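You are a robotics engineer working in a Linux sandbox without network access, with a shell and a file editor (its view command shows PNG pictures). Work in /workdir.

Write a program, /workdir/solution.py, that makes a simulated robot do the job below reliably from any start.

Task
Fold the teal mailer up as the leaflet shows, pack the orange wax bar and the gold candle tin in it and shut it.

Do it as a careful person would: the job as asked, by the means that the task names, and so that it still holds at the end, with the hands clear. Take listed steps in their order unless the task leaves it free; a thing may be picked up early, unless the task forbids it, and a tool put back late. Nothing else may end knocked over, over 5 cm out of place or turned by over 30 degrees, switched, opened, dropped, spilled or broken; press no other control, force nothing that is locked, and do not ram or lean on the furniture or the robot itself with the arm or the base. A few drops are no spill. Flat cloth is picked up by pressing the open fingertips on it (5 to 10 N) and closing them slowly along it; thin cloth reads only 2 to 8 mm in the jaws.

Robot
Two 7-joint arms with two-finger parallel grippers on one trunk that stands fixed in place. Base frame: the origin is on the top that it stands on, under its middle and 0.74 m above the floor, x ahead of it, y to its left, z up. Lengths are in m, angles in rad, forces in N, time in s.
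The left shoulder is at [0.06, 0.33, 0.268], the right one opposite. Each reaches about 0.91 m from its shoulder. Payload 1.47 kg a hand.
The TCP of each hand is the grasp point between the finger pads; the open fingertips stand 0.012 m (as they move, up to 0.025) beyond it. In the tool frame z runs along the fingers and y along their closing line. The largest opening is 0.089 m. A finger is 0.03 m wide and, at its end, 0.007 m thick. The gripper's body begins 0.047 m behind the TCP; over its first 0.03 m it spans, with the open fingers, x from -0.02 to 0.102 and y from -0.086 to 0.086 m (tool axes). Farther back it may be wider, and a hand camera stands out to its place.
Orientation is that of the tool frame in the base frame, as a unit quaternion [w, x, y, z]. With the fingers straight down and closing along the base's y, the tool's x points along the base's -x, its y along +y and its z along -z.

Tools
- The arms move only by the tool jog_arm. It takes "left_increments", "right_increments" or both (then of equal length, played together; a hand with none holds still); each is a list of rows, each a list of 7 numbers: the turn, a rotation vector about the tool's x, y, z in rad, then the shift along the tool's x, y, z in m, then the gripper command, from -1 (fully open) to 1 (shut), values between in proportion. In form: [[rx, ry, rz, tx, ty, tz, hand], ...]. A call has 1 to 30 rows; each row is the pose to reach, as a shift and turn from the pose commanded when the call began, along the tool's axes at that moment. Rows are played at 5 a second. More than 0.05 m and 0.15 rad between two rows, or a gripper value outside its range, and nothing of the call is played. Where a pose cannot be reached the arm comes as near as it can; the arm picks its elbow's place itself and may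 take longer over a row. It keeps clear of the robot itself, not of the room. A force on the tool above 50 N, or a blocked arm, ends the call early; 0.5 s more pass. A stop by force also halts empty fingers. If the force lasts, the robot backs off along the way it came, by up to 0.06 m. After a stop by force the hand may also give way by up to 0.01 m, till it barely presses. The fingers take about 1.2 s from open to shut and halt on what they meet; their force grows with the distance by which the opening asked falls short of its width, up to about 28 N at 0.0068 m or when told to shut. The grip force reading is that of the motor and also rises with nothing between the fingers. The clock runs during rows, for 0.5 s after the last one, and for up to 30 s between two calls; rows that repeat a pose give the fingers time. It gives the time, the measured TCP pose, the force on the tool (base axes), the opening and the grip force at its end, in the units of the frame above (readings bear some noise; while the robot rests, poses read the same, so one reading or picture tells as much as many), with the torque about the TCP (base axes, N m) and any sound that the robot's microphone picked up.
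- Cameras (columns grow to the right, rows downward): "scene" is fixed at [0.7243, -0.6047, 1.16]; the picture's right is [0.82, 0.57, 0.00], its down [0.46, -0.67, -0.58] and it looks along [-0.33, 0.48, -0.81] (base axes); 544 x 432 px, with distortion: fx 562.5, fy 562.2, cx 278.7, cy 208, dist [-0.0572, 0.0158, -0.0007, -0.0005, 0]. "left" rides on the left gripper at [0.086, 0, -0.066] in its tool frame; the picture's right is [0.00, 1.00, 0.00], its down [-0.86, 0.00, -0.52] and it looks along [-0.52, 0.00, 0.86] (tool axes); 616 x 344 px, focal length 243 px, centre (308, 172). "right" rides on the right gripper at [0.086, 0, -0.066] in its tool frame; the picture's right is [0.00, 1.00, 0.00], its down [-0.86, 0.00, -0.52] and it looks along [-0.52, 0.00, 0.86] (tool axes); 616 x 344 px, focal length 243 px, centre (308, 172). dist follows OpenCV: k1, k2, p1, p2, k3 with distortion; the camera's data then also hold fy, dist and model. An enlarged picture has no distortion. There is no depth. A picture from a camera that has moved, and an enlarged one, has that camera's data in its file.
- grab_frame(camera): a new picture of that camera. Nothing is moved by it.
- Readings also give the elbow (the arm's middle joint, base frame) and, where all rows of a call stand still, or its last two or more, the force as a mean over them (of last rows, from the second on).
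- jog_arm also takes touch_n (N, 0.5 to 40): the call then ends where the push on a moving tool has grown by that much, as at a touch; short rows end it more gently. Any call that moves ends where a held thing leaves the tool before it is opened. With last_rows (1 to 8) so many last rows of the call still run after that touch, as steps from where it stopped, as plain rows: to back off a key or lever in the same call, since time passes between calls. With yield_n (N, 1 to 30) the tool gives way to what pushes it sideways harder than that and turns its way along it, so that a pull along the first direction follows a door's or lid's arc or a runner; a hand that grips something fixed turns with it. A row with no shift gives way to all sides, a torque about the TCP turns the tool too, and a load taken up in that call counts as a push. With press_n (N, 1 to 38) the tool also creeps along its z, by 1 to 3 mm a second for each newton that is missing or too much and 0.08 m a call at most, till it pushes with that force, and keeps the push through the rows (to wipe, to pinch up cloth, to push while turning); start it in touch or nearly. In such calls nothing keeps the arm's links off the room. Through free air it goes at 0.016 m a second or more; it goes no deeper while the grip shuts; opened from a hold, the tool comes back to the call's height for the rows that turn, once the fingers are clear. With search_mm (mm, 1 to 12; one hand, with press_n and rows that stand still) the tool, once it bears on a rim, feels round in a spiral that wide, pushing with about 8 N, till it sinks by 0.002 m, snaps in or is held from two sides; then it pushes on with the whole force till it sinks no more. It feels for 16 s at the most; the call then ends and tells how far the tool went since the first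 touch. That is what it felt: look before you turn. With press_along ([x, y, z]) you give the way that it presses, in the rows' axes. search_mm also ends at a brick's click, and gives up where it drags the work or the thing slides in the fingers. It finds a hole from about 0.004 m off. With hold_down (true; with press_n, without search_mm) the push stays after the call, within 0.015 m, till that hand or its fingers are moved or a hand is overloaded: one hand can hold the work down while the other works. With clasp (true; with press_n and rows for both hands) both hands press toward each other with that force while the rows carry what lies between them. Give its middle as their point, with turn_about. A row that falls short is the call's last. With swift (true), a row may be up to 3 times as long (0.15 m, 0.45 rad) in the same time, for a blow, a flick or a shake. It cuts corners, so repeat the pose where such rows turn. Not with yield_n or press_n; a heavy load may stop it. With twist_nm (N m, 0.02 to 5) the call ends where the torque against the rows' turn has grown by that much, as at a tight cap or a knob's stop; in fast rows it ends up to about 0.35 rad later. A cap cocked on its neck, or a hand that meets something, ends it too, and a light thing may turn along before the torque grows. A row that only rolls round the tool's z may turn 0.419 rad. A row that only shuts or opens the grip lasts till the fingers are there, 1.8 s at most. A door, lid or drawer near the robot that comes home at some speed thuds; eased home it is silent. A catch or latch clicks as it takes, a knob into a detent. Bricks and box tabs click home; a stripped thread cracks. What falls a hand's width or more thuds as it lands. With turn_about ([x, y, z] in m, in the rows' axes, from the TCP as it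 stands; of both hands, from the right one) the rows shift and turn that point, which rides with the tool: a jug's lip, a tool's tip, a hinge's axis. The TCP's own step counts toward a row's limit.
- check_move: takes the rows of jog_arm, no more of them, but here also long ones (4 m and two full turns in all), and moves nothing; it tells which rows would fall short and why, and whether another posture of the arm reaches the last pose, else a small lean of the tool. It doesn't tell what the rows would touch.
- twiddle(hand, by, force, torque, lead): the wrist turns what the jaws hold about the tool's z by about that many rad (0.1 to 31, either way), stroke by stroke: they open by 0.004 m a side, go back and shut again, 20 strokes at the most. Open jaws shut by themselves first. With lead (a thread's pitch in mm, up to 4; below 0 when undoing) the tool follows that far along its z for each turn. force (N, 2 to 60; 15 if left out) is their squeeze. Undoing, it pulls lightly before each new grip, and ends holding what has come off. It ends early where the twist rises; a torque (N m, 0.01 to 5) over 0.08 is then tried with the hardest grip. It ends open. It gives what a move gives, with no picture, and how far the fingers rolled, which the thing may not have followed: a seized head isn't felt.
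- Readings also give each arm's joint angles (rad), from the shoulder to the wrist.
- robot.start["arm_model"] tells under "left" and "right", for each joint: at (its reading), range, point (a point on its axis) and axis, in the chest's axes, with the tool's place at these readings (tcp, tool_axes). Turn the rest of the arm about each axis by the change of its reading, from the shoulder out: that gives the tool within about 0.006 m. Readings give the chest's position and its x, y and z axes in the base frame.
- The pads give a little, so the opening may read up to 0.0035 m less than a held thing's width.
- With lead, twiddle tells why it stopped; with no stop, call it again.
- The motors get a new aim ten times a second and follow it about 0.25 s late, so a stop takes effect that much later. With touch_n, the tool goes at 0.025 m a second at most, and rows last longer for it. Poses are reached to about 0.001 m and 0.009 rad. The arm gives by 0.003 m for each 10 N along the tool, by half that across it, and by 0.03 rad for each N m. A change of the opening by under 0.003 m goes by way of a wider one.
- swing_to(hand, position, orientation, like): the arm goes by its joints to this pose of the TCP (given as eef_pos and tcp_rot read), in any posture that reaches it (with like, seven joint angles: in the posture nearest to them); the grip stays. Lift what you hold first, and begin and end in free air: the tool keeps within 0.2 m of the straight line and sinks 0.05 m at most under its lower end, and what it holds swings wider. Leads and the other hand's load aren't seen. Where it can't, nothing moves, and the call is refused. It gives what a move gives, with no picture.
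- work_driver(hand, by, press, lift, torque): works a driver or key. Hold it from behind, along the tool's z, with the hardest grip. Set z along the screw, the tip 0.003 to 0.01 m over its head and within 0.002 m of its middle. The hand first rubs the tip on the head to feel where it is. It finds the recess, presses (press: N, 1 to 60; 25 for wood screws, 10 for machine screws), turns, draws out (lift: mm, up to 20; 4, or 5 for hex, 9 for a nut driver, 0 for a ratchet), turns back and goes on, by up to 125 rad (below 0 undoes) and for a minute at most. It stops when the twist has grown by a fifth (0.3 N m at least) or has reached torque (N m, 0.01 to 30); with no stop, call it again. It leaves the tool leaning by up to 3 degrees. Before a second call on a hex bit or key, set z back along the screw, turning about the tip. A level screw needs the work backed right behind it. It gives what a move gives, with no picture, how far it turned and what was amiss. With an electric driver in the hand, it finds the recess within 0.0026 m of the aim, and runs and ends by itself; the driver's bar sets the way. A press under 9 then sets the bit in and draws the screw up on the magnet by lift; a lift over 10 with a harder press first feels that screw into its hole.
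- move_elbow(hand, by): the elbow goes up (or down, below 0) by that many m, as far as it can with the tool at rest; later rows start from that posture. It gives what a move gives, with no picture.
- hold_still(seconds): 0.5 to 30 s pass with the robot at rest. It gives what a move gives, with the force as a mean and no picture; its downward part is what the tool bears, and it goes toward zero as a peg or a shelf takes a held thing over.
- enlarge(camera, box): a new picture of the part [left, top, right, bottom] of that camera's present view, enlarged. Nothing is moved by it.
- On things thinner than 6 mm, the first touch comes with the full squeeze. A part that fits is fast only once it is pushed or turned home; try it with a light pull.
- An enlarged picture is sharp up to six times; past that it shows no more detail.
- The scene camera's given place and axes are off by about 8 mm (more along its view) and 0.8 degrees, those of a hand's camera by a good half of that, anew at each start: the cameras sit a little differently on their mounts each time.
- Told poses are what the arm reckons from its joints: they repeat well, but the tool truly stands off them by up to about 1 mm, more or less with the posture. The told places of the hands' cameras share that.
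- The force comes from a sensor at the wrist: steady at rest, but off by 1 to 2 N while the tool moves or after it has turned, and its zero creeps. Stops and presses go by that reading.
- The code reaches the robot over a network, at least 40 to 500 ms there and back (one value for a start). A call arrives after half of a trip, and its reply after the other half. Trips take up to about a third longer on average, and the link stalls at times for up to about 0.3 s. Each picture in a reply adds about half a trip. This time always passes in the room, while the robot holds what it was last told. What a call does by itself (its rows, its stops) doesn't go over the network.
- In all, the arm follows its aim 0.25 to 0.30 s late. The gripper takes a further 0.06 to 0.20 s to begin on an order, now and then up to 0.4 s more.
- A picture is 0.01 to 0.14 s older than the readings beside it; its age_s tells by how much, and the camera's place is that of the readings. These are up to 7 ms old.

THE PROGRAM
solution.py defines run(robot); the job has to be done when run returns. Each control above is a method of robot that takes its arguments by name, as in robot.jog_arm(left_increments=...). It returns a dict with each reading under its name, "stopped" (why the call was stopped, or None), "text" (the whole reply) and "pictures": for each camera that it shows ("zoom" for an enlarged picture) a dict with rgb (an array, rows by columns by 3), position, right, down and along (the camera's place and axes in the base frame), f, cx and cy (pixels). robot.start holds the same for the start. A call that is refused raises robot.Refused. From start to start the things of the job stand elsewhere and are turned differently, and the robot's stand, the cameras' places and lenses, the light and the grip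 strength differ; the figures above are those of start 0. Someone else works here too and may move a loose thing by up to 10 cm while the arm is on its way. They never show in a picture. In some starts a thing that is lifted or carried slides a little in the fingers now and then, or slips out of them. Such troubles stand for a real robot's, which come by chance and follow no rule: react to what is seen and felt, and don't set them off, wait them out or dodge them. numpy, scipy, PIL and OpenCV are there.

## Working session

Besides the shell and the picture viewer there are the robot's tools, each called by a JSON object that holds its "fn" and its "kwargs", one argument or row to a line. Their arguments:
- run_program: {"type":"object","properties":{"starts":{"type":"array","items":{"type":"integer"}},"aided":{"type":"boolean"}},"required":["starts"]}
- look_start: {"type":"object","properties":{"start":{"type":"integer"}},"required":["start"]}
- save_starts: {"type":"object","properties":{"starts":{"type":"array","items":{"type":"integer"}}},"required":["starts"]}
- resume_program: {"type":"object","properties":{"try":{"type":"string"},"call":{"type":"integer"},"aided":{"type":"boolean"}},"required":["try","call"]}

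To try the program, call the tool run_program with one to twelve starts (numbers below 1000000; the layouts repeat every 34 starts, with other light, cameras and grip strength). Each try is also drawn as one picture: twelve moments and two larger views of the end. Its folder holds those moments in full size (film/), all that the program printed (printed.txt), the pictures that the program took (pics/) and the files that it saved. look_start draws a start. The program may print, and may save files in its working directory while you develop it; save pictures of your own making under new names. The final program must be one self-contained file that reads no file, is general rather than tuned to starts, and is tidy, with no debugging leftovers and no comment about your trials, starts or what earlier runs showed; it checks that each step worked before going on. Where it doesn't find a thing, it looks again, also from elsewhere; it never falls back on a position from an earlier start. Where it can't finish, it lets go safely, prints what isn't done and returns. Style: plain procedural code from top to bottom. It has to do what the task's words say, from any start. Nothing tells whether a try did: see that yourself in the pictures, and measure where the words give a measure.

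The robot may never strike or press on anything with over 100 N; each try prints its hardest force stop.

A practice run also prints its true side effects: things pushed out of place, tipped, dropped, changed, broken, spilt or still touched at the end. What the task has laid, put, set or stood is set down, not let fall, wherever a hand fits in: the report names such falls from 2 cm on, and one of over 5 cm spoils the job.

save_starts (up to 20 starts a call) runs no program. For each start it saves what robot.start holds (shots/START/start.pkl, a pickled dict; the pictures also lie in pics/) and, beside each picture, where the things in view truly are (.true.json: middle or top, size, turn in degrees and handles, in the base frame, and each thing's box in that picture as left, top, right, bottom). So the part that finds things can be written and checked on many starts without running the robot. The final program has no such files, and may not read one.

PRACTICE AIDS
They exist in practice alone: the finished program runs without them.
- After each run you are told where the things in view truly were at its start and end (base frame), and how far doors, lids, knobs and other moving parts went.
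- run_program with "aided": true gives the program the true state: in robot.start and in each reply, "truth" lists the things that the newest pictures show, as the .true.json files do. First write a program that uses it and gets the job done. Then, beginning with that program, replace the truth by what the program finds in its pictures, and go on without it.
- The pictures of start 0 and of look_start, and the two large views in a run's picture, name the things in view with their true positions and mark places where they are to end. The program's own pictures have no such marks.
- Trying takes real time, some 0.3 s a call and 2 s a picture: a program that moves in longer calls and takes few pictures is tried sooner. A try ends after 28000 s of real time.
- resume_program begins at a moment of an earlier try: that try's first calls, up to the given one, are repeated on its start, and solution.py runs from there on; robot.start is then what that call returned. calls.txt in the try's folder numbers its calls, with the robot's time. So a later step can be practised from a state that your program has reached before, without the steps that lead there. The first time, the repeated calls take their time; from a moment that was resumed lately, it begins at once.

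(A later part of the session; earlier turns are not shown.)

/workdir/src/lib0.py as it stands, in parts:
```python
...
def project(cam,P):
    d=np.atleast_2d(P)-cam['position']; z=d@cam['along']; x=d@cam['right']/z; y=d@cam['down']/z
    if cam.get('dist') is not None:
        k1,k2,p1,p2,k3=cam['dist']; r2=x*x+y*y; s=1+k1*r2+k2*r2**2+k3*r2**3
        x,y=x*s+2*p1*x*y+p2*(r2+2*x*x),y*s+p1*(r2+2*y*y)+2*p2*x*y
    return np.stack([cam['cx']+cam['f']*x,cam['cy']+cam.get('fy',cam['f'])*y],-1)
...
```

View /workdir/view/a.png

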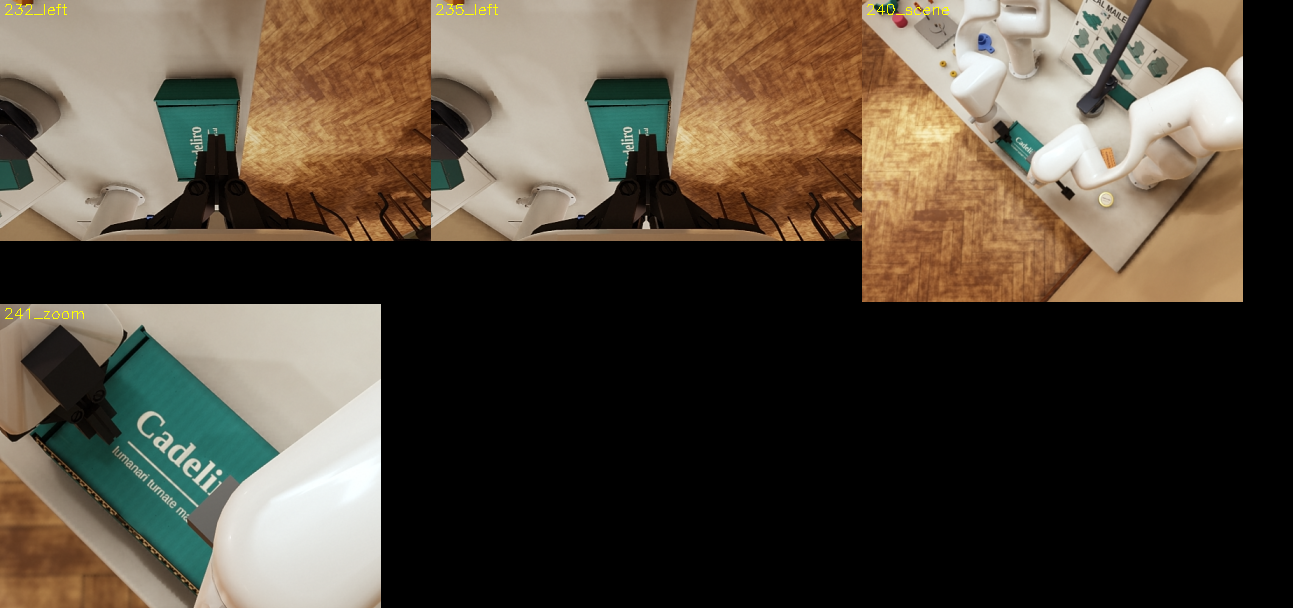

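```bash
cd /workdir && cat tools/summ.py tools/rect.py tools/dry.py; python tools/summ.py | cut -c1-200; ls shots/0 shots/0/pics
```

```text
import json,pickle,glob,numpy as np,cv2
for s in range(34):
    T={}
    for c in ('scene','left','right'):
        for t in json.load(open(f'shots/{s}/pics/000_{c}.true.json'))['things']: T[t['name']]=t
    st=pickle.load(open(f'shots/{s}/start.pkl','rb'))
    print(s,end=' ')
    for n in T:
        if 'moves' not in T[n] and 'inside' not in n: print(n[:12],T[n].get('centre'),T[n].get('size'),T[n].get('yaw'),end=' | ')
    print()
    print('     ',st['left_eef_pos'],st['right_eef_pos'],st['pictures']['scene']['position'],st['pictures']['scene']['f'],st['pictures']['left']['f'], st['chest position'])
ims=[pickle.load(open(f'shots/{s}/start.pkl','rb'))['pictures']['scene']['rgb'][:,:,::-1].copy() for s in range(34)]
for i,im in enumerate(ims): cv2.putText(im,str(i),(5,25),0,0.9,(0,255,255),2)
ims+= [ims[0]*0]*2
for k in range(4):
    cv2.imwrite(f'view/starts{k}.png',np.vstack([np.hstack(ims[k*9+r*3:k*9+r*3+3]) for r in range(3)]))
import sys,pickle; sys.path.insert(0,'src')
from lib0 import *
I=[]
for s in range(34):
    st=pickle.load(open(f'shots/{s}/start.pkl','rb'))
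    res=0.005
    X,Y=np.meshgrid(np.arange(-0.45,0.65,res),np.arange(-0.6,0.85,res),indexing='ij')
    P=np.stack([X,Y,0*X],-1).reshape(-1,3)
    out=np.zeros(X.shape+(3,),np.uint8)
    for c in ('right','left','scene'):
        cam=st['pictures'][c]; uv=project(cam,P).reshape(X.shape+(2,)).astype(np.float32)
        im=cv2.remap(cam['rgb'][:,:,::-1],uv[...,0],uv[...,1],cv2.INTER_LINEAR)
        ok=(im.sum(2)>0)&(((P-cam['position'])@cam['along'])>0).reshape(X.shape); out[ok]=im[ok]
    for x in (0,0.2,0.4): out[int((x+0.45)/res),::3]=(255,0,0)
    for y in (-0.33,0,0.33,0.5,0.6): out[::3,int((y+0.6)/res)]=(255,0,0)
    cv2.putText(out,str(s),(5,20),0,0.7,(0,255,255),2); I.append(out)
I+=[I[0]*0]*2
cv2.imwrite('view/a.png',np.vstack([np.hstack(I[k*6:k*6+6]) for k in range(6)]))
import sys,json,glob,os,importlib.util
sp=importlib.util.spec_from_file_location('sol','/workdir/solution.py'); M=importlib.util.module_from_spec(sp); sp.loader.exec_module(M)
import numpy as np
from scipy.spatial.transform import Rotation as Rot
L=[json.loads(l) for l in open(glob.glob(f'/workdir/runs/{sys.argv[1]}*/log.jsonl')[0])]
r0=[d['r'] for d in L if d['n']==int(sys.argv[2])][0]
os.makedirs('/tmp/dry',exist_ok=True); os.chdir('/tmp/dry')
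for f in glob.glob('*'): os.remove(f)
def follow(h,q,p,R,n=3):
    for i in range(n):
        Pn,A,t,Q=M.chain(h,q); e=np.r_[p-t,0.3*Rot.from_matrix(R@Q.T).as_rotvec()]
        J=np.vstack([np.cross(A,t-Pn).T,0.3*A.T]); q=q+J.T@np.linalg.solve(J@J.T+1e-5*np.eye(6),e)
    return q
class Rb:
    Refused=RuntimeError
    def __init__(s):
        s.start=r0; s.q={h:np.array(r0[h+'_joint angles']) for h in M.HANDS}; s.g={h:r0[h+'_finger_gap'] for h in M.HANDS}; s.n=0
    def rep(s):
        r=dict(stopped=None,text='',time_s=0); s.n+=1
        for h in M.HANDS:
            _,_,p,R=M.chain(h,s.q[h]); x,y,z,w=Rot.from_matrix(R).as_quat()
            r.update({h+'_eef_pos':p.tolist(),h+'_tcp_rot':[w,x,y,z],h+'_force':[0,0,20.],h+'_torque':[0,0,0],h+'_finger_gap':s.g[h],h+'_gripper_force':0,h+'_joint angles':s.q[h].tolist()})
        return r
    def jog_arm(s,**k):
        M.true_box=lambda:None
        for h in M.HANDS:
            if h+'_increments' in k:
                q=s.q[h]; _,_,p0,R0=M.chain(h,q); Q=[q]
                for row in k[h+'_increments']: q=follow(h,q,p0+R0@row[3:6],R0@Rot.from_rotvec(row[:3]).as_matrix()); Q.append(q)
                s.q[h]=q; Q=np.array(Q); s.g[h]=(1-row[6])*0.0445; lim=np.array(M.S['model'][h]['range'])
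                bad=[j+1 for j in range(7) if Q[:,j].min()<lim[j,0]+.1 or Q[:,j].max()>lim[j,1]-.15]
                print(s.n+1,h[0],M.fmt(q),'J6min %.2f step %.2f'%(Q[:,5].min(),np.abs(np.diff(Q,axis=0)).max()),'LIMIT %s'%bad if bad else '')
        return s.rep()
    def swing_to(s,hand,position,orientation,like):
        s.q[hand]=np.array(like); print(s.n+1,hand[0],'swing',M.fmt(like)); return s.rep()
    def hold_still(s,seconds): return s.rep()
M.snap=lambda c:None; M.zoom=lambda *a:None
M.run(Rb())
0 teal mailer [0.24, -0.115, 0.002] [0.196, 0.113, 0.003] 91.0 | gold candle  [0.314, 0.165, 0.01] [0.054, 0.054, 0.02] 108.0 | 
      [0.4329, 0.1646, 0.2958] [0.4286, -0.1746, 0.3049] [ 0.7243 -0.6047  1.16  ] 562.5 242.6 [-0.0001, 0.0001, 0.2679]
1 teal mailer [0.181, -0.077, 0.002] [0.196, 0.113, 0.003] 122.0 | orange wax b [0.212, 0.272, 0.009] [0.09, 0.042, 0.017] -130.0 | gold candle  [0.284, 0.117, 0.01] [0.054, 0.054, 0.02] -51.0 | 
      [0.3935, 0.2433, 0.2895] [0.3802, -0.0939, 0.2995] [ 0.7109 -0.5002  0.6176] 473.7 242.6 [-0.0, 0.0002, 0.2682]
2 teal mailer [0.217, -0.103, 0.002] [0.196, 0.113, 0.003] 83.0 | orange wax b [0.299, 0.221, 0.009] [0.09, 0.042, 0.017] -103.0 | 
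      [0.4525, 0.3735, 0.3206] [0.3828, -0.0821, 0.2838] [ 0.548  -0.4276  0.8715] 452.6 242.6 [0.0, 0.0001, 0.268]
3 teal mailer [0.203, -0.082, 0.002] [0.196, 0.113, 0.003] 89.0 | orange wax b [0.259, 0.335, 0.009] [0.09, 0.042, 0.017] -96.0 | gold candle  [0.138, 0.22, 0.01] [0.054, 0.054, 0.02] 99.0 | 
      [0.3889, 0.3469, 0.2983] [0.5329, -0.0975, 0.2392] [0.3811 0.0689 1.0703] 453.1 242.6 [-0.0, 0.0001, 0.2681]
4 teal mailer [0.262, -0.079, 0.002] [0.196, 0.113, 0.003] 94.0 | orange wax b [0.176, 0.265, 0.009] [0.09, 0.042, 0.017] -58.0 | gold candle  [0.28, 0.234, 0.01] [0.054, 0.054, 0.02] 70.0 | 
      [0.363, 0.2869, 0.3196] [0.38, -0.0961, 0.3217] [ 0.9758 -1.5618  1.4021] 562.5 242.6 [0.0, 0.0001, 0.2679]
5 teal mailer [0.247, -0.039, 0.002] [0.196, 0.113, 0.003] 86.0 | orange wax b [0.118, 0.197, 0.009] [0.09, 0.042, 0.017] -126.0 | gold candle  [0.239, 0.288, 0.01] [0.054, 0.054, 0.02] 115.0 | 
      [0.4166, 0.3342, 0.3412] [0.4561, -0.0787, 0.2547] [0.406  0.1927 0.9795] 370.3 242.6 [0.0001, -0.0, 0.268]
6 teal mailer [0.23, -0.027, 0.002] [0.196, 0.113, 0.003] 98.0 | orange wax b [0.055, 0.193, 0.009] [0.09, 0.042, 0.017] -69.0 | 
      [0.3834, 0.3723, 0.3329] [0.5357, -0.0225, 0.2756] [-0.1012  0.0272  0.7762] 300.3 242.6 [-0.0002, 0.0001, 0.268]
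7 teal mailer [0.202, -0.067, 0.002] [0.196, 0.113, 0.003] 68.0 | orange wax b [0.062, 0.224, 0.009] [0.09, 0.042, 0.017] -45.0 | gold candle  [0.222, 0.341, 0.01] [0.054, 0.054, 0.02] 115.0 | 
      [0.3561, 0.2958, 0.3248] [0.4624, -0.0128, 0.2693] [ 0.5686 -0.5195  0.6721] 496.1 242.6 [-0.0001, -0.0001, 0.2681]
8 teal mailer [0.225, -0.05, 0.002] [0.196, 0.113, 0.003] 82.0 | orange wax b [0.365, 0.164, 0.009] [0.09, 0.042, 0.017] -101.0 | gold candle  [0.23, 0.331, 0.01] [0.054, 0.054, 0.02] -83.0 | 
      [0.4028, 0.3508, 0.2614] [0.3906, -0.0304, 0.3026] [ 0.7388 -1.2924  1.0523] 562.5 242.6 [0.0, 0.0, 0.268]
9 teal mailer [0.214, -0.101, 0.002] [0.196, 0.113, 0.003] 92.0 | orange wax b [0.116, 0.17, 0.009] [0.09, 0.042, 0.017] 42.0 | gold candle  [0.242, 0.221, 0.01] [0.054, 0.054, 0.02] 159.0 | 
      [0.4231, 0.1874, 0.2895] [0.4517, -0.0999, 0.2718] [ 0.3039 -0.0575  1.0021] 542.1 242.6 [-0.0, 0.0001, 0.2679]
10 teal mailer [0.263, -0.04, 0.002] [0.196, 0.113, 0.003] 102.0 | orange wax b [0.346, 0.266, 0.009] [0.09, 0.042, 0.017] 85.0 | gold candle  [0.101, 0.129, 0.01] [0.054, 0.054, 0.02] -174.0 | 
      [0.3856, 0.2558, 0.2874] [0.4583, -0.0628, 0.2738] [0.3282 0.203  1.0305] 368.2 242.6 [-0.0001, 0.0, 0.268]
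11 teal mailer [0.166, -0.048, 0.002] [0.196, 0.113, 0.003] 104.0 | orange wax b [0.221, 0.314, 0.009] [0.09, 0.042, 0.017] -111.0 | gold candle  [0.005, 0.158, 0.01] [0.054, 0.054, 0.02] -2.0 | 
      [0.4198, 0.3908, 0.2801] [0.4607, 0.0437, 0.2729] [0.2915 0.0379 1.0632] 468.9 242.6 [-0.0002, 0.0002, 0.268]
12 teal mailer [0.238, -0.053, 0.002] [0.196, 0.113, 0.003] 94.0 | orange wax b [0.292, 0.266, 0.009] [0.09, 0.042, 0.017] 115.0 | gold candle  [0.103, 0.135, 0.01] [0.054, 0.054, 0.02] 157.0 | 
      [0.4458, 0.3418, 0.2753] [0.3791, -0.0977, 0.2967] [0.3157 0.1243 1.0295] 342.2 242.6 [0.0001, 0.0, 0.268]
13 teal mailer [0.182, -0.13, 0.002] [0.196, 0.113, 0.003] 60.0 | orange wax b [0.078, 0.227, 0.009] [0.09, 0.042, 0.017] -34.0 | gold candle  [0.229, 0.197, 0.01] [0.054, 0.054, 0.02] 6.0 | 
      [0.4117, 0.2115, 0.2992] [0.3572, -0.1606, 0.3342] [0.4084 0.1316 0.9911] 363.6 242.6 [-0.0001, 0.0, 0.2681]
14 teal mailer [0.183, -0.141, 0.002] [0.196, 0.113, 0.003] 102.0 | orange wax b [0.199, 0.263, 0.009] [0.09, 0.042, 0.017] 49.0 | gold candle  [0.305, 0.139, 0.01] [0.054, 0.054, 0.02] 160.0 | 
      [0.3606, 0.1523, 0.3365] [0.4095, -0.2154, 0.3162] [ 0.3717 -0.0083  1.0258] 368.7 242.6 [0.0002, 0.0, 0.268]
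15 teal mailer [0.287, -0.12, 0.002] [0.196, 0.113, 0.003] 108.0 | orange wax b [0.076, 0.148, 0.009] [0.09, 0.042, 0.017] -159.0 | gold candle  [0.297, 0.297, 0.01] [0.054, 0.054, 0.02] 71.0 | 
      [0.3637, 0.145, 0.3355] [0.4432, -0.1361, 0.2627] [-0.0932  0.0143  0.7792] 262.0 242.6 [-0.0003, 0.0001, 0.2682]
16 teal mailer [0.179, -0.06, 0.002] [0.196, 0.113, 0.003] 65.0 | orange wax b [0.237, 0.28, 0.009] [0.09, 0.042, 0.017] -28.0 | gold candle  [0.297, 0.18, 0.01] [0.054, 0.054, 0.02] 146.0 | 
      [0.5179, 0.4146, 0.3043] [0.5485, -0.0545, 0.2622] [-0.1014  0.0226  0.7747] 295.8 242.6 [-0.0, -0.0001, 0.2682]
17 teal mailer [0.291, -0.129, 0.002] [0.196, 0.113, 0.003] 93.0 | orange wax b [0.157, 0.147, 0.009] [0.09, 0.042, 0.017] -35.0 | gold candle  [0.177, 0.261, 0.01] [0.054, 0.054, 0.02] 143.0 | 
      [0.4369, 0.154, 0.2395] [0.4421, -0.1366, 0.2794] [0.331  0.0209 1.0044] 398.8 242.6 [0.0001, 0.0001, 0.2678]
18 teal mailer [0.134, 0.065, 0.002] [0.196, 0.113, 0.003] -101.0 | orange wax b [0.194, -0.212, 0.009] [0.09, 0.042, 0.017] -125.0 | gold candle  [0.185, -0.38, 0.01] [0.054, 0.054, 0.02] -60.0 | lea
      [0.4626, -0.0104, 0.3214] [0.2683, -0.3771, 0.24] [-0.0713  0.0743  0.986 ] 436.9 242.6 [-0.0001, -0.0001, 0.2681]
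19 teal mailer [0.12, -0.143, 0.002] [0.196, 0.113, 0.003] 86.0 | orange wax b [0.078, 0.135, 0.009] [0.09, 0.042, 0.017] -4.0 | gold candle  [0.173, 0.179, 0.01] [0.054, 0.054, 0.02] -96.0 | thumb nu
      [0.387, 0.0605, 0.3199] [0.4102, -0.316, 0.2539] [ 0.6723 -0.6671  0.4592] 442.6 242.6 [-0.0001, -0.0001, 0.2681]
20 teal mailer [0.211, -0.128, 0.002] [0.196, 0.113, 0.003] 100.0 | orange wax b [0.185, 0.208, 0.009] [0.09, 0.042, 0.017] -46.0 | gold candle  [0.331, 0.281, 0.01] [0.054, 0.054, 0.02] 90.0 | 
      [0.4086, 0.2172, 0.3067] [0.3631, -0.1462, 0.3168] [0.3768 0.1578 1.0447] 348.3 242.6 [-0.0001, -0.0, 0.2678]
21 teal mailer [0.205, -0.096, 0.002] [0.196, 0.113, 0.003] 82.0 | orange wax b [0.3, 0.2, 0.009] [0.09, 0.042, 0.017] -83.0 | gold candle  [0.097, 0.196, 0.01] [0.054, 0.054, 0.02] -45.0 | 
      [0.3986, 0.2353, 0.2712] [0.379, -0.0994, 0.321] [ 0.7969 -0.9604  0.762 ] 562.5 242.6 [0.0001, -0.0001, 0.268]
22 teal mailer [0.209, -0.142, 0.002] [0.196, 0.113, 0.003] 77.0 | orange wax b [0.145, 0.141, 0.009] [0.09, 0.042, 0.017] -72.0 | gold candle  [0.324, 0.323, 0.01] [0.054, 0.054, 0.02] -133.0 | 
      [0.4165, 0.2016, 0.3057] [0.438, -0.1501, 0.2917] [0.3979 0.0968 1.082 ] 329.2 242.6 [0.0, -0.0001, 0.2683]
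23 teal mailer [0.233, -0.142, 0.002] [0.196, 0.113, 0.003] 118.0 | orange wax b [0.233, 0.194, 0.009] [0.09, 0.042, 0.017] -3.0 | gold candle  [0.283, 0.277, 0.01] [0.054, 0.054, 0.02] 53.0 | 
      [0.4254, 0.1825, 0.2834] [0.4376, -0.1516, 0.2719] [ 1.2474 -1.4304  1.4342] 562.5 242.6 [-0.0, 0.0001, 0.2679]
24 teal mailer [0.213, -0.022, 0.002] [0.196, 0.113, 0.003] 66.0 | orange wax b [0.218, 0.345, 0.009] [0.09, 0.042, 0.017] 177.0 | gold candle  [0.204, 0.224, 0.01] [0.054, 0.054, 0.02] 43.0 | 
      [0.3642, 0.3903, 0.3415] [0.463, 0.0077, 0.2819] [0.446  0.1292 1.0065] 460.6 242.6 [0.0, 0.0001, 0.2679]
25 teal mailer [0.262, -0.112, 0.002] [0.196, 0.113, 0.003] 101.0 | orange wax b [0.284, 0.213, 0.009] [0.09, 0.042, 0.017] 96.0 | gold candle  [0.365, 0.219, 0.01] [0.054, 0.054, 0.02] 85.0 | 
      [0.4067, 0.2212, 0.3263] [0.4283, -0.1745, 0.2839] [ 0.7633 -0.5465  0.7373] 461.9 242.6 [0.0, -0.0001, 0.268]
26 teal mailer [0.24, -0.143, 0.002] [0.196, 0.113, 0.003] 61.0 | orange wax b [0.299, 0.142, 0.009] [0.09, 0.042, 0.017] -161.0 | gold candle  [0.085, 0.177, 0.01] [0.054, 0.054, 0.02] -107.0 | 
      [0.3741, 0.115, 0.3229] [0.3969, -0.2381, 0.2854] [ 0.5196 -0.0283  0.9558] 430.9 242.6 [0.0001, 0.0002, 0.2679]
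27 teal mailer [0.219, -0.096, 0.002] [0.196, 0.113, 0.003] 100.0 | orange wax b [0.063, 0.193, 0.009] [0.09, 0.042, 0.017] 125.0 | 
      [0.4544, 0.3899, 0.3268] [0.3882, -0.0547, 0.3297] [ 0.5709 -0.504   0.8101] 506.0 242.6 [-0.0, -0.0002, 0.268]
28 teal mailer [0.162, 0.003, 0.002] [0.196, 0.113, 0.003] 55.0 | orange wax b [0.171, 0.291, 0.009] [0.09, 0.042, 0.017] -64.0 | gold candle  [0.312, 0.304, 0.01] [0.054, 0.054, 0.02] 88.0 | 
      [0.2902, 0.3607, 0.2893] [0.4602, 0.0468, 0.2322] [ 0.6778 -0.6027  0.4701] 448.6 242.6 [0.0001, -0.0001, 0.2679]
29 teal mailer [0.226, -0.002, 0.002] [0.196, 0.113, 0.003] 58.0 | orange wax b [0.216, 0.284, 0.009] [0.09, 0.042, 0.017] 167.0 | gold candle  [0.279, 0.361, 0.01] [0.054, 0.054, 0.02] -87.0 | 
      [0.3796, 0.443, 0.326] [0.4546, 0.0864, 0.2393] [0.4642 0.2792 1.0566] 364.4 242.6 [-0.0, 0.0002, 0.268]
30 teal mailer [0.166, -0.05, 0.002] [0.196, 0.113, 0.003] 74.0 | gold candle  [0.298, 0.222, 0.01] [0.054, 0.054, 0.02] 6.0 | 
      [0.3774, 0.3776, 0.3305] [0.4627, -0.0147, 0.2684] [0.4316 0.3298 1.3661] 492.5 242.6 [0.0001, 0.0002, 0.268]
31 teal mailer [0.233, -0.036, 0.002] [0.196, 0.113, 0.003] 73.0 | orange wax b [0.159, 0.237, 0.009] [0.09, 0.042, 0.017] 5.0 | gold candle  [0.295, 0.328, 0.01] [0.054, 0.054, 0.02] -140.0 | 
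      [0.349, 0.4037, 0.3414] [0.492, 0.0241, 0.2804] [0.4102 0.3167 0.9888] 352.3 242.6 [-0.0001, 0.0, 0.268]
32 teal mailer [0.269, -0.121, 0.002] [0.196, 0.113, 0.003] 91.0 | orange wax b [0.12, 0.139, 0.009] [0.09, 0.042, 0.017] 64.0 | gold candle  [0.326, 0.192, 0.01] [0.054, 0.054, 0.02] -53.0 | 
      [0.3737, 0.1184, 0.3229] [0.4228, -0.1885, 0.3122] [-0.1008 -0.0079  0.7724] 282.3 242.6 [0.0001, 0.0001, 0.268]
33 teal mailer [0.192, -0.083, 0.002] [0.196, 0.113, 0.003] 90.0 | orange wax b [0.051, 0.126, 0.009] [0.09, 0.042, 0.017] 146.0 | 
      [0.3798, 0.265, 0.3199] [0.5335, -0.023, 0.2438] [0.4142 0.4142 1.351 ] 489.9 242.6 [0.0001, 0.0, 0.2681]
shots/0:
pics
start.pkl

shots/0/pics:
000_left.json
000_left.png
000_left.true.json
000_right.json
000_right.png
000_right.true.json
000_scene.json
000_scene.png
000_scene.true.json
```

```bash
cd /workdir && python tools/rect.py
```

```text
(no output)
```

View /workdir/view/a.png

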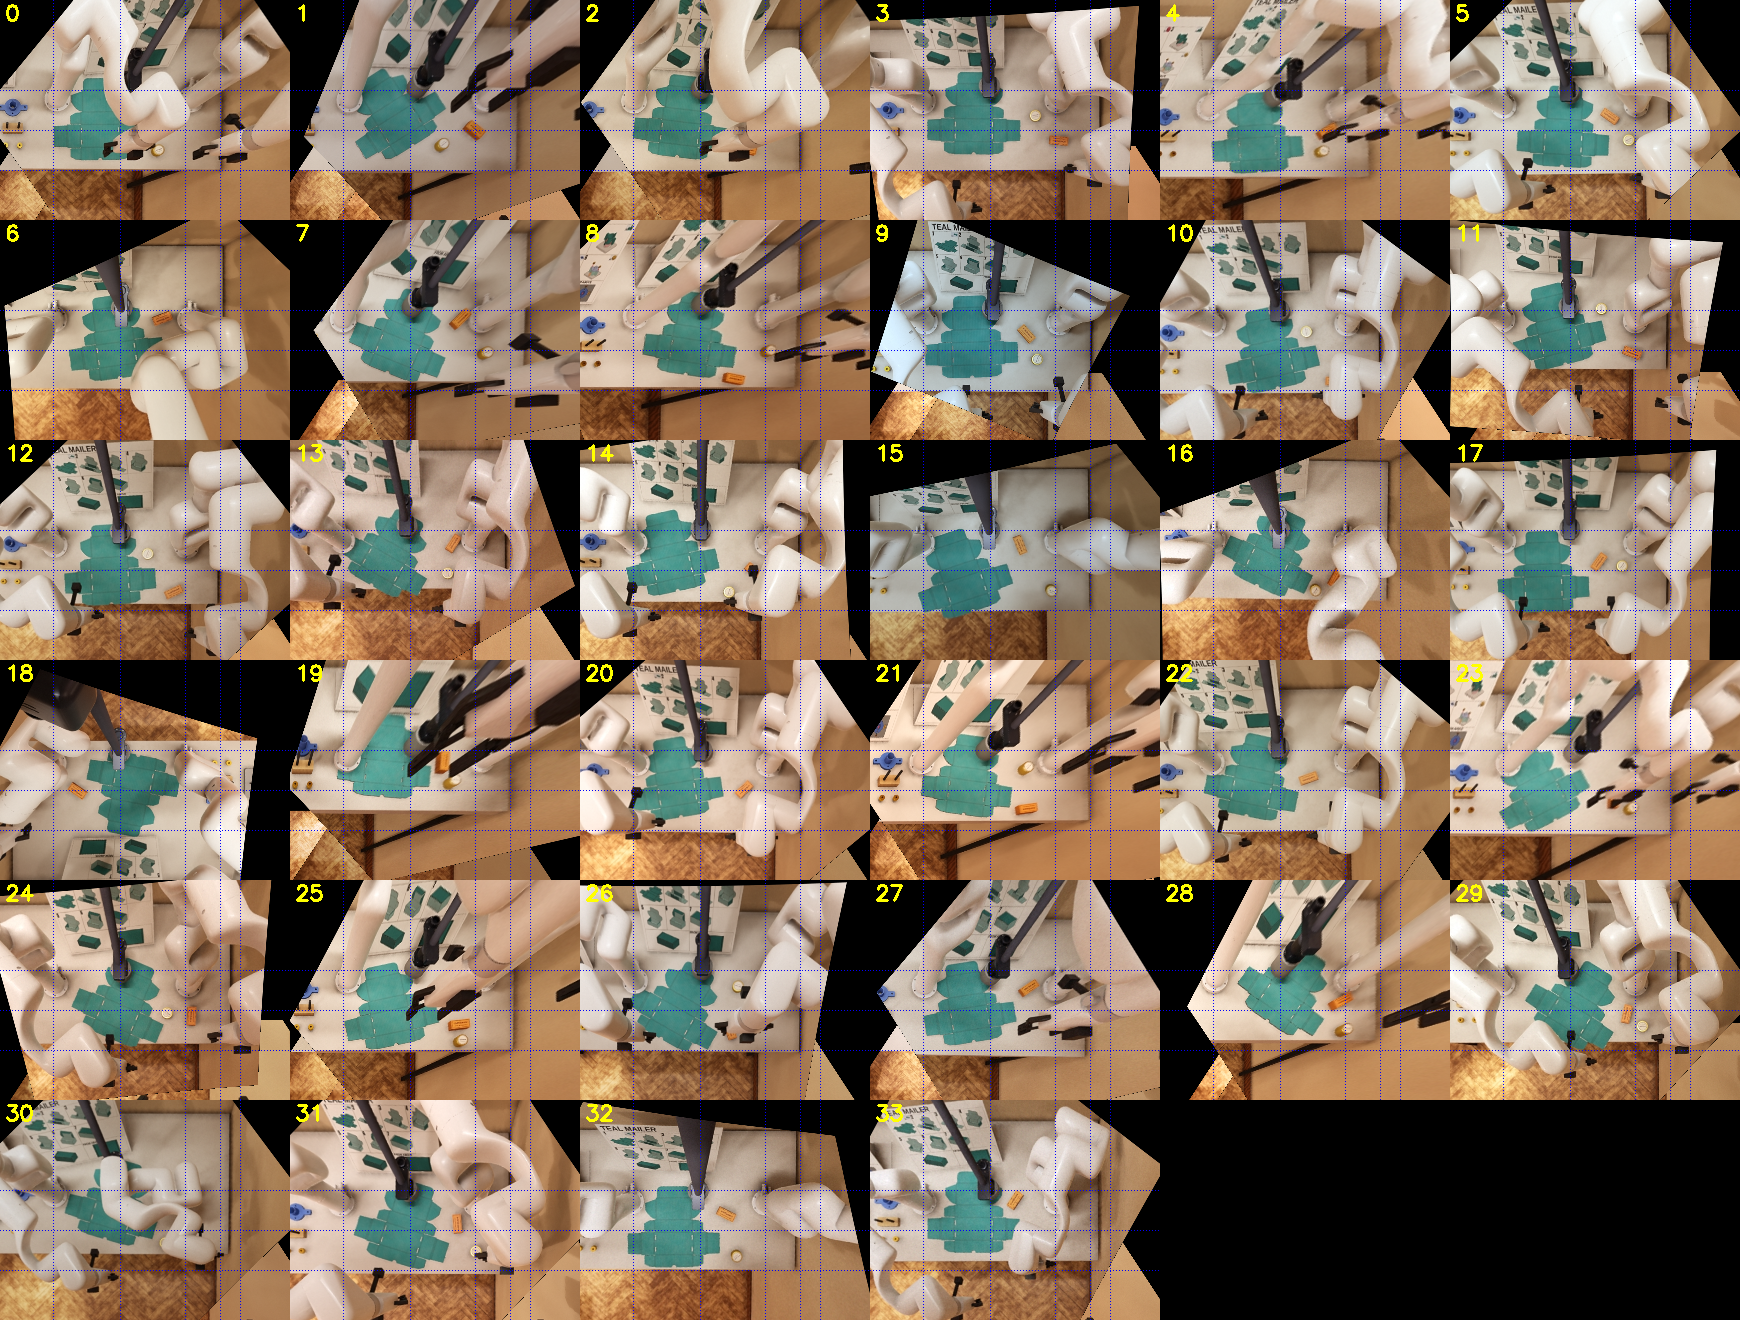

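```bash
cd /workdir && cat > /tmp/mast.py <<'E'
import sys,pickle; sys.path.insert(0,'src')
from lib0 import *
I=[]
for s in (19,28,1,7,25,29):
    cam=pickle.load(open(f'shots/{s}/start.pkl','rb'))['pictures']['scene']
    im=cam['rgb'][:,:,::-1]; u,v=project(cam,[0.02,0,0.06])[0]; w=int(0.17*cam['f']/np.linalg.norm(cam['position'])); k=250/w
    M=np.array([[k,0,-k*(u-w)],[0,k,-k*(v-w)]]); o=cv2.warpAffine(im,M,(500,500),flags=cv2.INTER_CUBIC)
    o=(255*(o/255.)**0.6).astype(np.uint8)
    for x in (0,0.05,0.1):
      for z in (0,0.05,0.1,0.15,0.2):
        p=M@np.r_[project(cam,[x,0,z])[0],1]; cv2.circle(o,tuple(p.astype(int)),2,(0,0,255),-1)
    I.append(o)
cv2.imwrite('view/a.png',np.vstack([np.hstack(I[:3]),np.hstack(I[3:])]))
E
python /tmp/mast.py; python - <<'E'
import json
d=json.load(open('/workdir/shots/18/pics/000_scene.true.json'))
for t in d['things']:
    if 'mailer ' not in t['name']: print(t)
import glob
for s in range(34):
    for c in ('scene','left','right'):
        for t in json.load(open(f'/workdir/shots/{s}/pics/000_{c}.true.json'))['things']:
            if 'leaf' in t['name']: print(s,t['name'],t.get('centre'),t.get('size'),t.get('yaw'))
E
```

```text
{'name': 'teal mailer', 'centre': [0.134, 0.065, 0.002], 'size': [0.196, 0.113, 0.003], 'yaw': -101.0, 'tilt': 0, 'foot_top_z': [0.0, 0.003], 'box': [210, 227, 298, 286]}
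{'name': 'orange wax bar', 'centre': [0.194, -0.212, 0.009], 'size': [0.09, 0.042, 0.017], 'yaw': -125.0, 'tilt': 0, 'foot_top_z': [0.0, 0.017], 'box': [339, 182, 381, 211]}
{'name': 'gold candle tin', 'centre': [0.185, -0.38, 0.01], 'size': [0.054, 0.054, 0.02], 'yaw': -60.0, 'tilt': 0, 'foot_top_z': [0.0, 0.021]}
{'name': 'leaflet', 'centre': [0.523, -0.025, 0.133], 'size': [0.42, 0.193, 0.265], 'yaw': -89.0, 'tilt': 0, 'foot_top_z': [0.0, 0.265], 'box': [138, -13, 335, 160]}
18 leaflet [0.523, -0.025, 0.133] [0.42, 0.193, 0.265] -89.0
18 leaflet [0.523, -0.025, 0.133] [0.42, 0.193, 0.265] -89.0
18 leaflet [0.523, -0.025, 0.133] [0.42, 0.193, 0.265] -89.0
```

View /workdir/view/a.png

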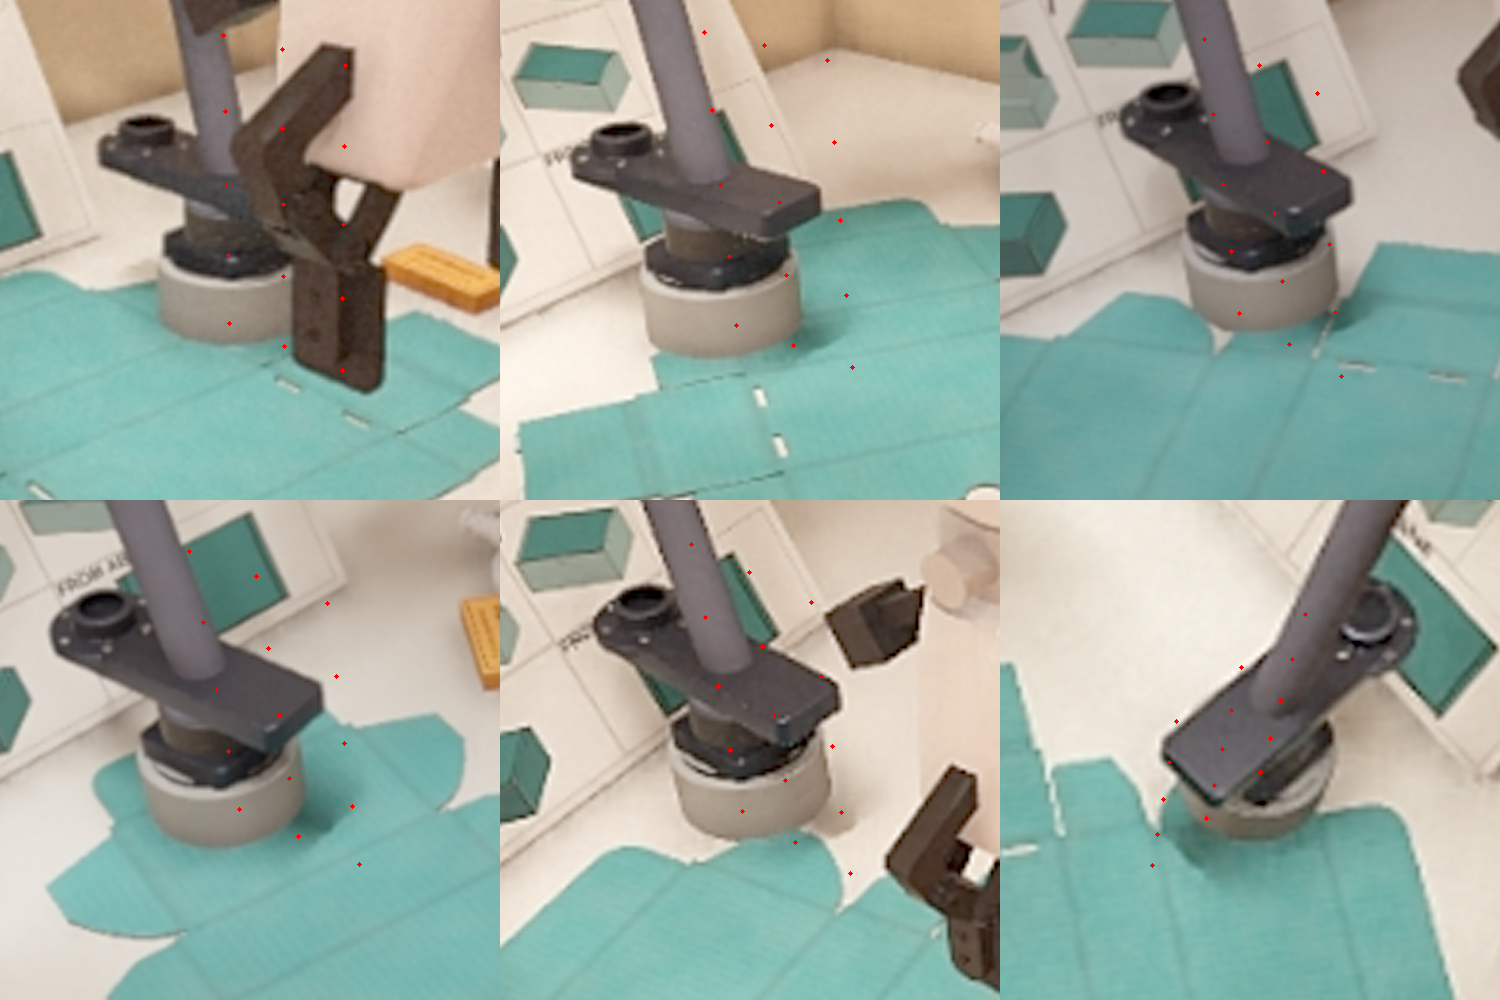

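```bash
cd /workdir && grep -n "def run" -A14 runs/023_start5/solution.py | tail -20; grep -n "def run" -A10 runs/029_start5/solution.py | tail -12; head -c 1500 runs/023_start5/say.txt; python - <<'E'
import pickle,numpy as np
for s in range(34):
    st=pickle.load(open(f'/workdir/shots/{s}/start.pkl','rb'))
    print(s,np.round(st['left_joint angles'],1),np.round(st['right_joint angles'],1))
E
cat runs/039_start5/pics/211_left.json
```

```text
220:def run(robot):
221-    begin(robot); true_box()
222-    swing('left',(np.array([0.40,0.2,0.2]),O(-90),0.089))
223-    swing('right',(np.array([0.45,-0.3,0.2]),O(-90),0.089))
224-    go('left',P(30,0,80,O(0)))
225-    drag(0.355,-0.10); drag(0.355,-0.10)
226-    front_wall()
227-    place(0.355,-0.13,90)
228-    back_wall()
257:def run(robot):
258-    begin(robot); S['box']=(np.array([0.338,-0.13,0]),turn(UP,90))
259-    back_wall2()
260-    S['joints']='right'
261-    both([P(220,-60,150,O(0,15))],[P(20,150,280,O(90,0,10)),P(-40,0,280,O(0)),P(-60,-90,200,O(-90)),P(-60,-80,120,O(-180,-15))])
262-    R=O(-180,-15); u=-50
263-    go('right',P(u,-59,85,R,36),P(u,-59,28,R,36))
264-    go('right',P(u,-56.5,28,R,36),P(u,-56.5,28,R,0))
265-    carry('right',0.325,-0.15,90); go('right',rel('right',dz=-3)); true_box()
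266-    S['joints']='left'
267-    ears('left',1)
1 3.6 swing left [ 0.37 -0.32  0.    2.45 -0.    1.01  0.3 ] [0.347, -0.321, 0.016, 2.452, 0.007, 1.014, 0.291] [-0.1 -0.2 -0.3] None
2 7.5 swing right [ 0.08 -0.23  0.    2.37  0.    1.    0.14] [0.068, -0.23, 0.005, 2.367, 0.007, 1.004, 0.138] [ 0.1 -0.3  0.3] None
3 10.9  l e(0.0 0.4 -0.6) Fl(-0.4 0.7 -0.7) Fr(3.6 -1.5 -0.5) |  M247,-39,2 86  
4 12.0  l e(0.0 0.7 -0.4) Fl(0.1 0.4 -0.4) Fr(3.8 -1.4 -0.5) |  M247,-39,2 86  
5 13.3  l e(0.0 -0.3 1.5) Fl(1.4 1.5 5.8) Fr(3.8 -1.4 -0.7) |  M247,-39,2 86  
6 18.1  l e(0.5 -0.7 1.6) Fl(0.9 2.4 5.2) Fr(4.2 -1.2 -0.8) |  M335,-92,2 85  
7 19.0  l e(0.5 -0.1 -0.2) Fl(-0.1 0.6 -0.7) Fr(4.1 -1.4 -1.0) |  M335,-92,2 85  
drag ratio 0.5206573582553156
8 20.2  l e(0.3 0.1 0.3) Fl(0.1 0.3 -0.3) Fr(4.2 -1.2 -0.9) |  M335,-92,2 85  
9 21.5  l e(-0.0 0.1 2.0) Fl(0.7 1.1 2.9) Fr(4.3 -1.0 -0.9) |  M336,-92,2 85  
10 23.0  l e(-0.0 0.2 1.7) Fl(0.6 2.6 4.5) Fr(4.1 -1.1 -0.7) |  M355,-101,2 85  
11 23.9  l e(1.0 0.6 -0.9) Fl(-0.4 0.6 -0.7) Fr(4.1 -1.0 -0.8) |  M355,-101,2 85  
drag ratio 0.6019495201930056
12 26.1  l e(0.4 -0.1 0.4) r e(0.6 -0.6 1.3) Fl(0.3 0.4 -1.0) Fr(2.1 -0.9 -0.3) |  M355,-101,2 85  
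13 27.8  l e(-1.1 -0.6 11.5) Fl(7.0 5.5 20.5) Fr(1.5 -1.0 -0.8) |  M356,-102,2 85  
14 29.4  r e(-0.1 0.2 0.5) Fl(5.3 5.3 20.2) Fr(1.8 -0.9 -0.5) |  M356,-102,2 85  
15 35.6  r e(0.1 -1.9 1.5) Fl(5.3 5.2 20.4) Fr(1.3 -3.8 0.2) | F=128 M356,-102,2 85  
16 37.9  r e(-0.0 -7.6 10.9) Fl(5.1 5.2 20.2) Fr(-1.6 -7.0 23.1) | F=144 lfe=-17 rfe=-17 M356,-100 [ 0.7 -0.2 -0.2  2.1 -0.1  1.3 -2.7] [ 1.4 -0.4 -0.9  2.1 -0.3  1.4 -2.4]
1 [ 0.4 -0.5 -0.1  2.3 -0.   1.3 -2.8] [ 0.9 -0.3 -0.2  2.1 -0.1  1.3 -2.5]
2 [-1.1 -0.4  0.8  2.1  0.3  1.4  2.7] [ 0.8 -0.2 -0.1  2.1 -0.   1.3 -2.5]
3 [-0.9 -0.7  0.6  2.3  0.4  1.4  2.7] [-0.   0.2  0.5  1.8 -0.1  1.2 -2.6]
4 [-0.6 -0.7  0.5  2.3  0.3  1.5  2.9] [ 0.9 -0.3 -0.2  2.1 -0.1  1.4 -2.5]
5 [-1.1 -0.6  0.7  2.1  0.4  1.5  2.7] [ 0.5 -0.   0.1  2.   0.   1.2 -2.6]
6 [-1.8 -1.2  0.8  2.1  0.8  2.   2.1] [ 0.1  0.3  0.5  1.5 -0.2  1.3 -2.4]
7 [-0.8 -0.8  0.6  2.3  0.4  1.6  2.8] [ 0.4  0.1  0.2  1.8 -0.   1.2 -2.4]
8 [-0.7 -0.5  0.6  2.4  0.3  1.3  2.8] [ 0.7 -0.1  0.1  2.   0.   1.3 -2.4]
9 [ 0.5 -0.3 -0.1  2.2 -0.   1.3 -2.7] [ 0.5 -0.1  0.   2.   0.   1.2 -2.6]
10 [ 0.3 -0.5 -0.1  2.3 -0.   1.3 -2.9] [ 0.5  0.   0.1  1.9 -0.   1.2 -2.6]
11 [-0.5 -0.4  0.3  2.3  0.1  1.3  2.9] [ 0.7  0.2  0.1  1.6 -0.   1.3 -2.4]
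12 [-0.4 -0.3  0.3  2.2  0.1  1.2  3. ] [ 0.9 -0.3 -0.2  2.1 -0.1  1.3 -2.5]
13 [ 0.4 -0.4 -0.1  2.2 -0.   1.3 -2.8] [ 1.  -0.5 -0.4  2.2 -0.2  1.4 -2.4]
14 [ 0.5 -0.4  0.1  2.2  0.   1.4 -2.6] [ 1.4 -0.6 -0.8  2.1 -0.4  1.5 -2.4]
15 [ 0.6 -0.4 -0.   2.1 -0.   1.4 -2.6] [ 1.1 -0.2 -0.6  2.1 -0.1  1.2 -2.6]
16 [ 1.1  1.  -2.   1.8  0.9  1.8  2.3] [-0.1  0.4  0.7  1.6 -0.2  1.3 -2.5]
17 [ 0.7 -0.2 -0.2  2.2 -0.   1.1 -2.7] [ 1.  -0.2 -0.5  2.1 -0.1  1.2 -2.6]
18 [ 0.4  0.2  0.3  1.6 -0.1  1.4 -2.4] [-0.9 -1.1  0.5  2.7  0.4  1.5  2.4]
19 [ 0.6 -0.2  0.1  2.   0.   1.3 -2.5] [ 1.2 -0.8 -0.9  2.3 -0.6  1.4 -2.6]
20 [ 0.4 -0.4 -0.1  2.2 -0.   1.3 -2.8] [ 1.1 -0.5 -0.4  2.2 -0.2  1.4 -2.4]
21 [ 0.6 -0.4 -0.3  2.3 -0.1  1.2 -2.7] [ 0.9 -0.3 -0.2  2.1 -0.1  1.4 -2.5]
22 [ 0.4 -0.3 -0.1  2.2 -0.   1.3 -2.8] [ 1.5 -0.3 -0.9  2.1 -0.3  1.3 -2.5]
23 [ 0.7 -0.3 -0.3  2.2 -0.1  1.3 -2.7] [ 1.5 -0.3 -0.9  2.1 -0.3  1.3 -2.5]
24 [-0.8 -0.6  0.4  2.2  0.2  1.5  2.7] [ 0.5  0.2  0.2  1.7 -0.   1.3 -2.4]
25 [ 0.4 -0.4 -0.1  2.1 -0.   1.4 -2.8] [ 1.4 -0.4 -0.9  2.1 -0.3  1.3 -2.4]
26 [ 0.8 -0.3 -0.2  2.1 -0.1  1.4 -2.5] [ 1.3 -0.7 -0.8  2.3 -0.5  1.4 -2.4]
27 [-1.2 -0.4  0.8  2.   0.3  1.4  2.7] [ 0.6 -0.2  0.1  1.9  0.   1.4 -2.5]
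28 [-1.  -1.1  0.5  2.5  0.4  1.6  2.4] [ 0.7  0.3  0.1  1.7 -0.   1.2 -2.4]
29 [-0.6 -0.5  0.2  2.2  0.1  1.4  2.7] [ 0.7  0.3  0.1  1.6 -0.   1.2 -2.3]
30 [-1.8 -1.2  0.8  2.2  0.8  1.9  2.1] [ 0.5  0.1  0.2  1.8 -0.   1.2 -2.5]
31 [-0.7 -0.7  0.3  2.3  0.2  1.5  2.7] [ 0.5  0.3  0.2  1.5 -0.1  1.3 -2.4]
32 [ 0.8 -0.3 -0.2  2.1 -0.1  1.4 -2.5] [ 1.4 -0.5 -0.8  2.1 -0.4  1.4 -2.4]
33 [ 0.7 -0.6 -0.4  2.3 -0.2  1.4 -2.7] [ 0.1  0.3  0.5  1.6 -0.2  1.2 -2.4]
{"position": [0.2551, 0.0575, 0.2648], "right": [0.9777, 0.0096, 0.2098], "down": [-0.1251, -0.7757, 0.6185], "along": [0.1686, -0.631, -0.7572], "f": 242.6, "cx": 308.0, "cy": 172.0, "age_s": 0.087}
```

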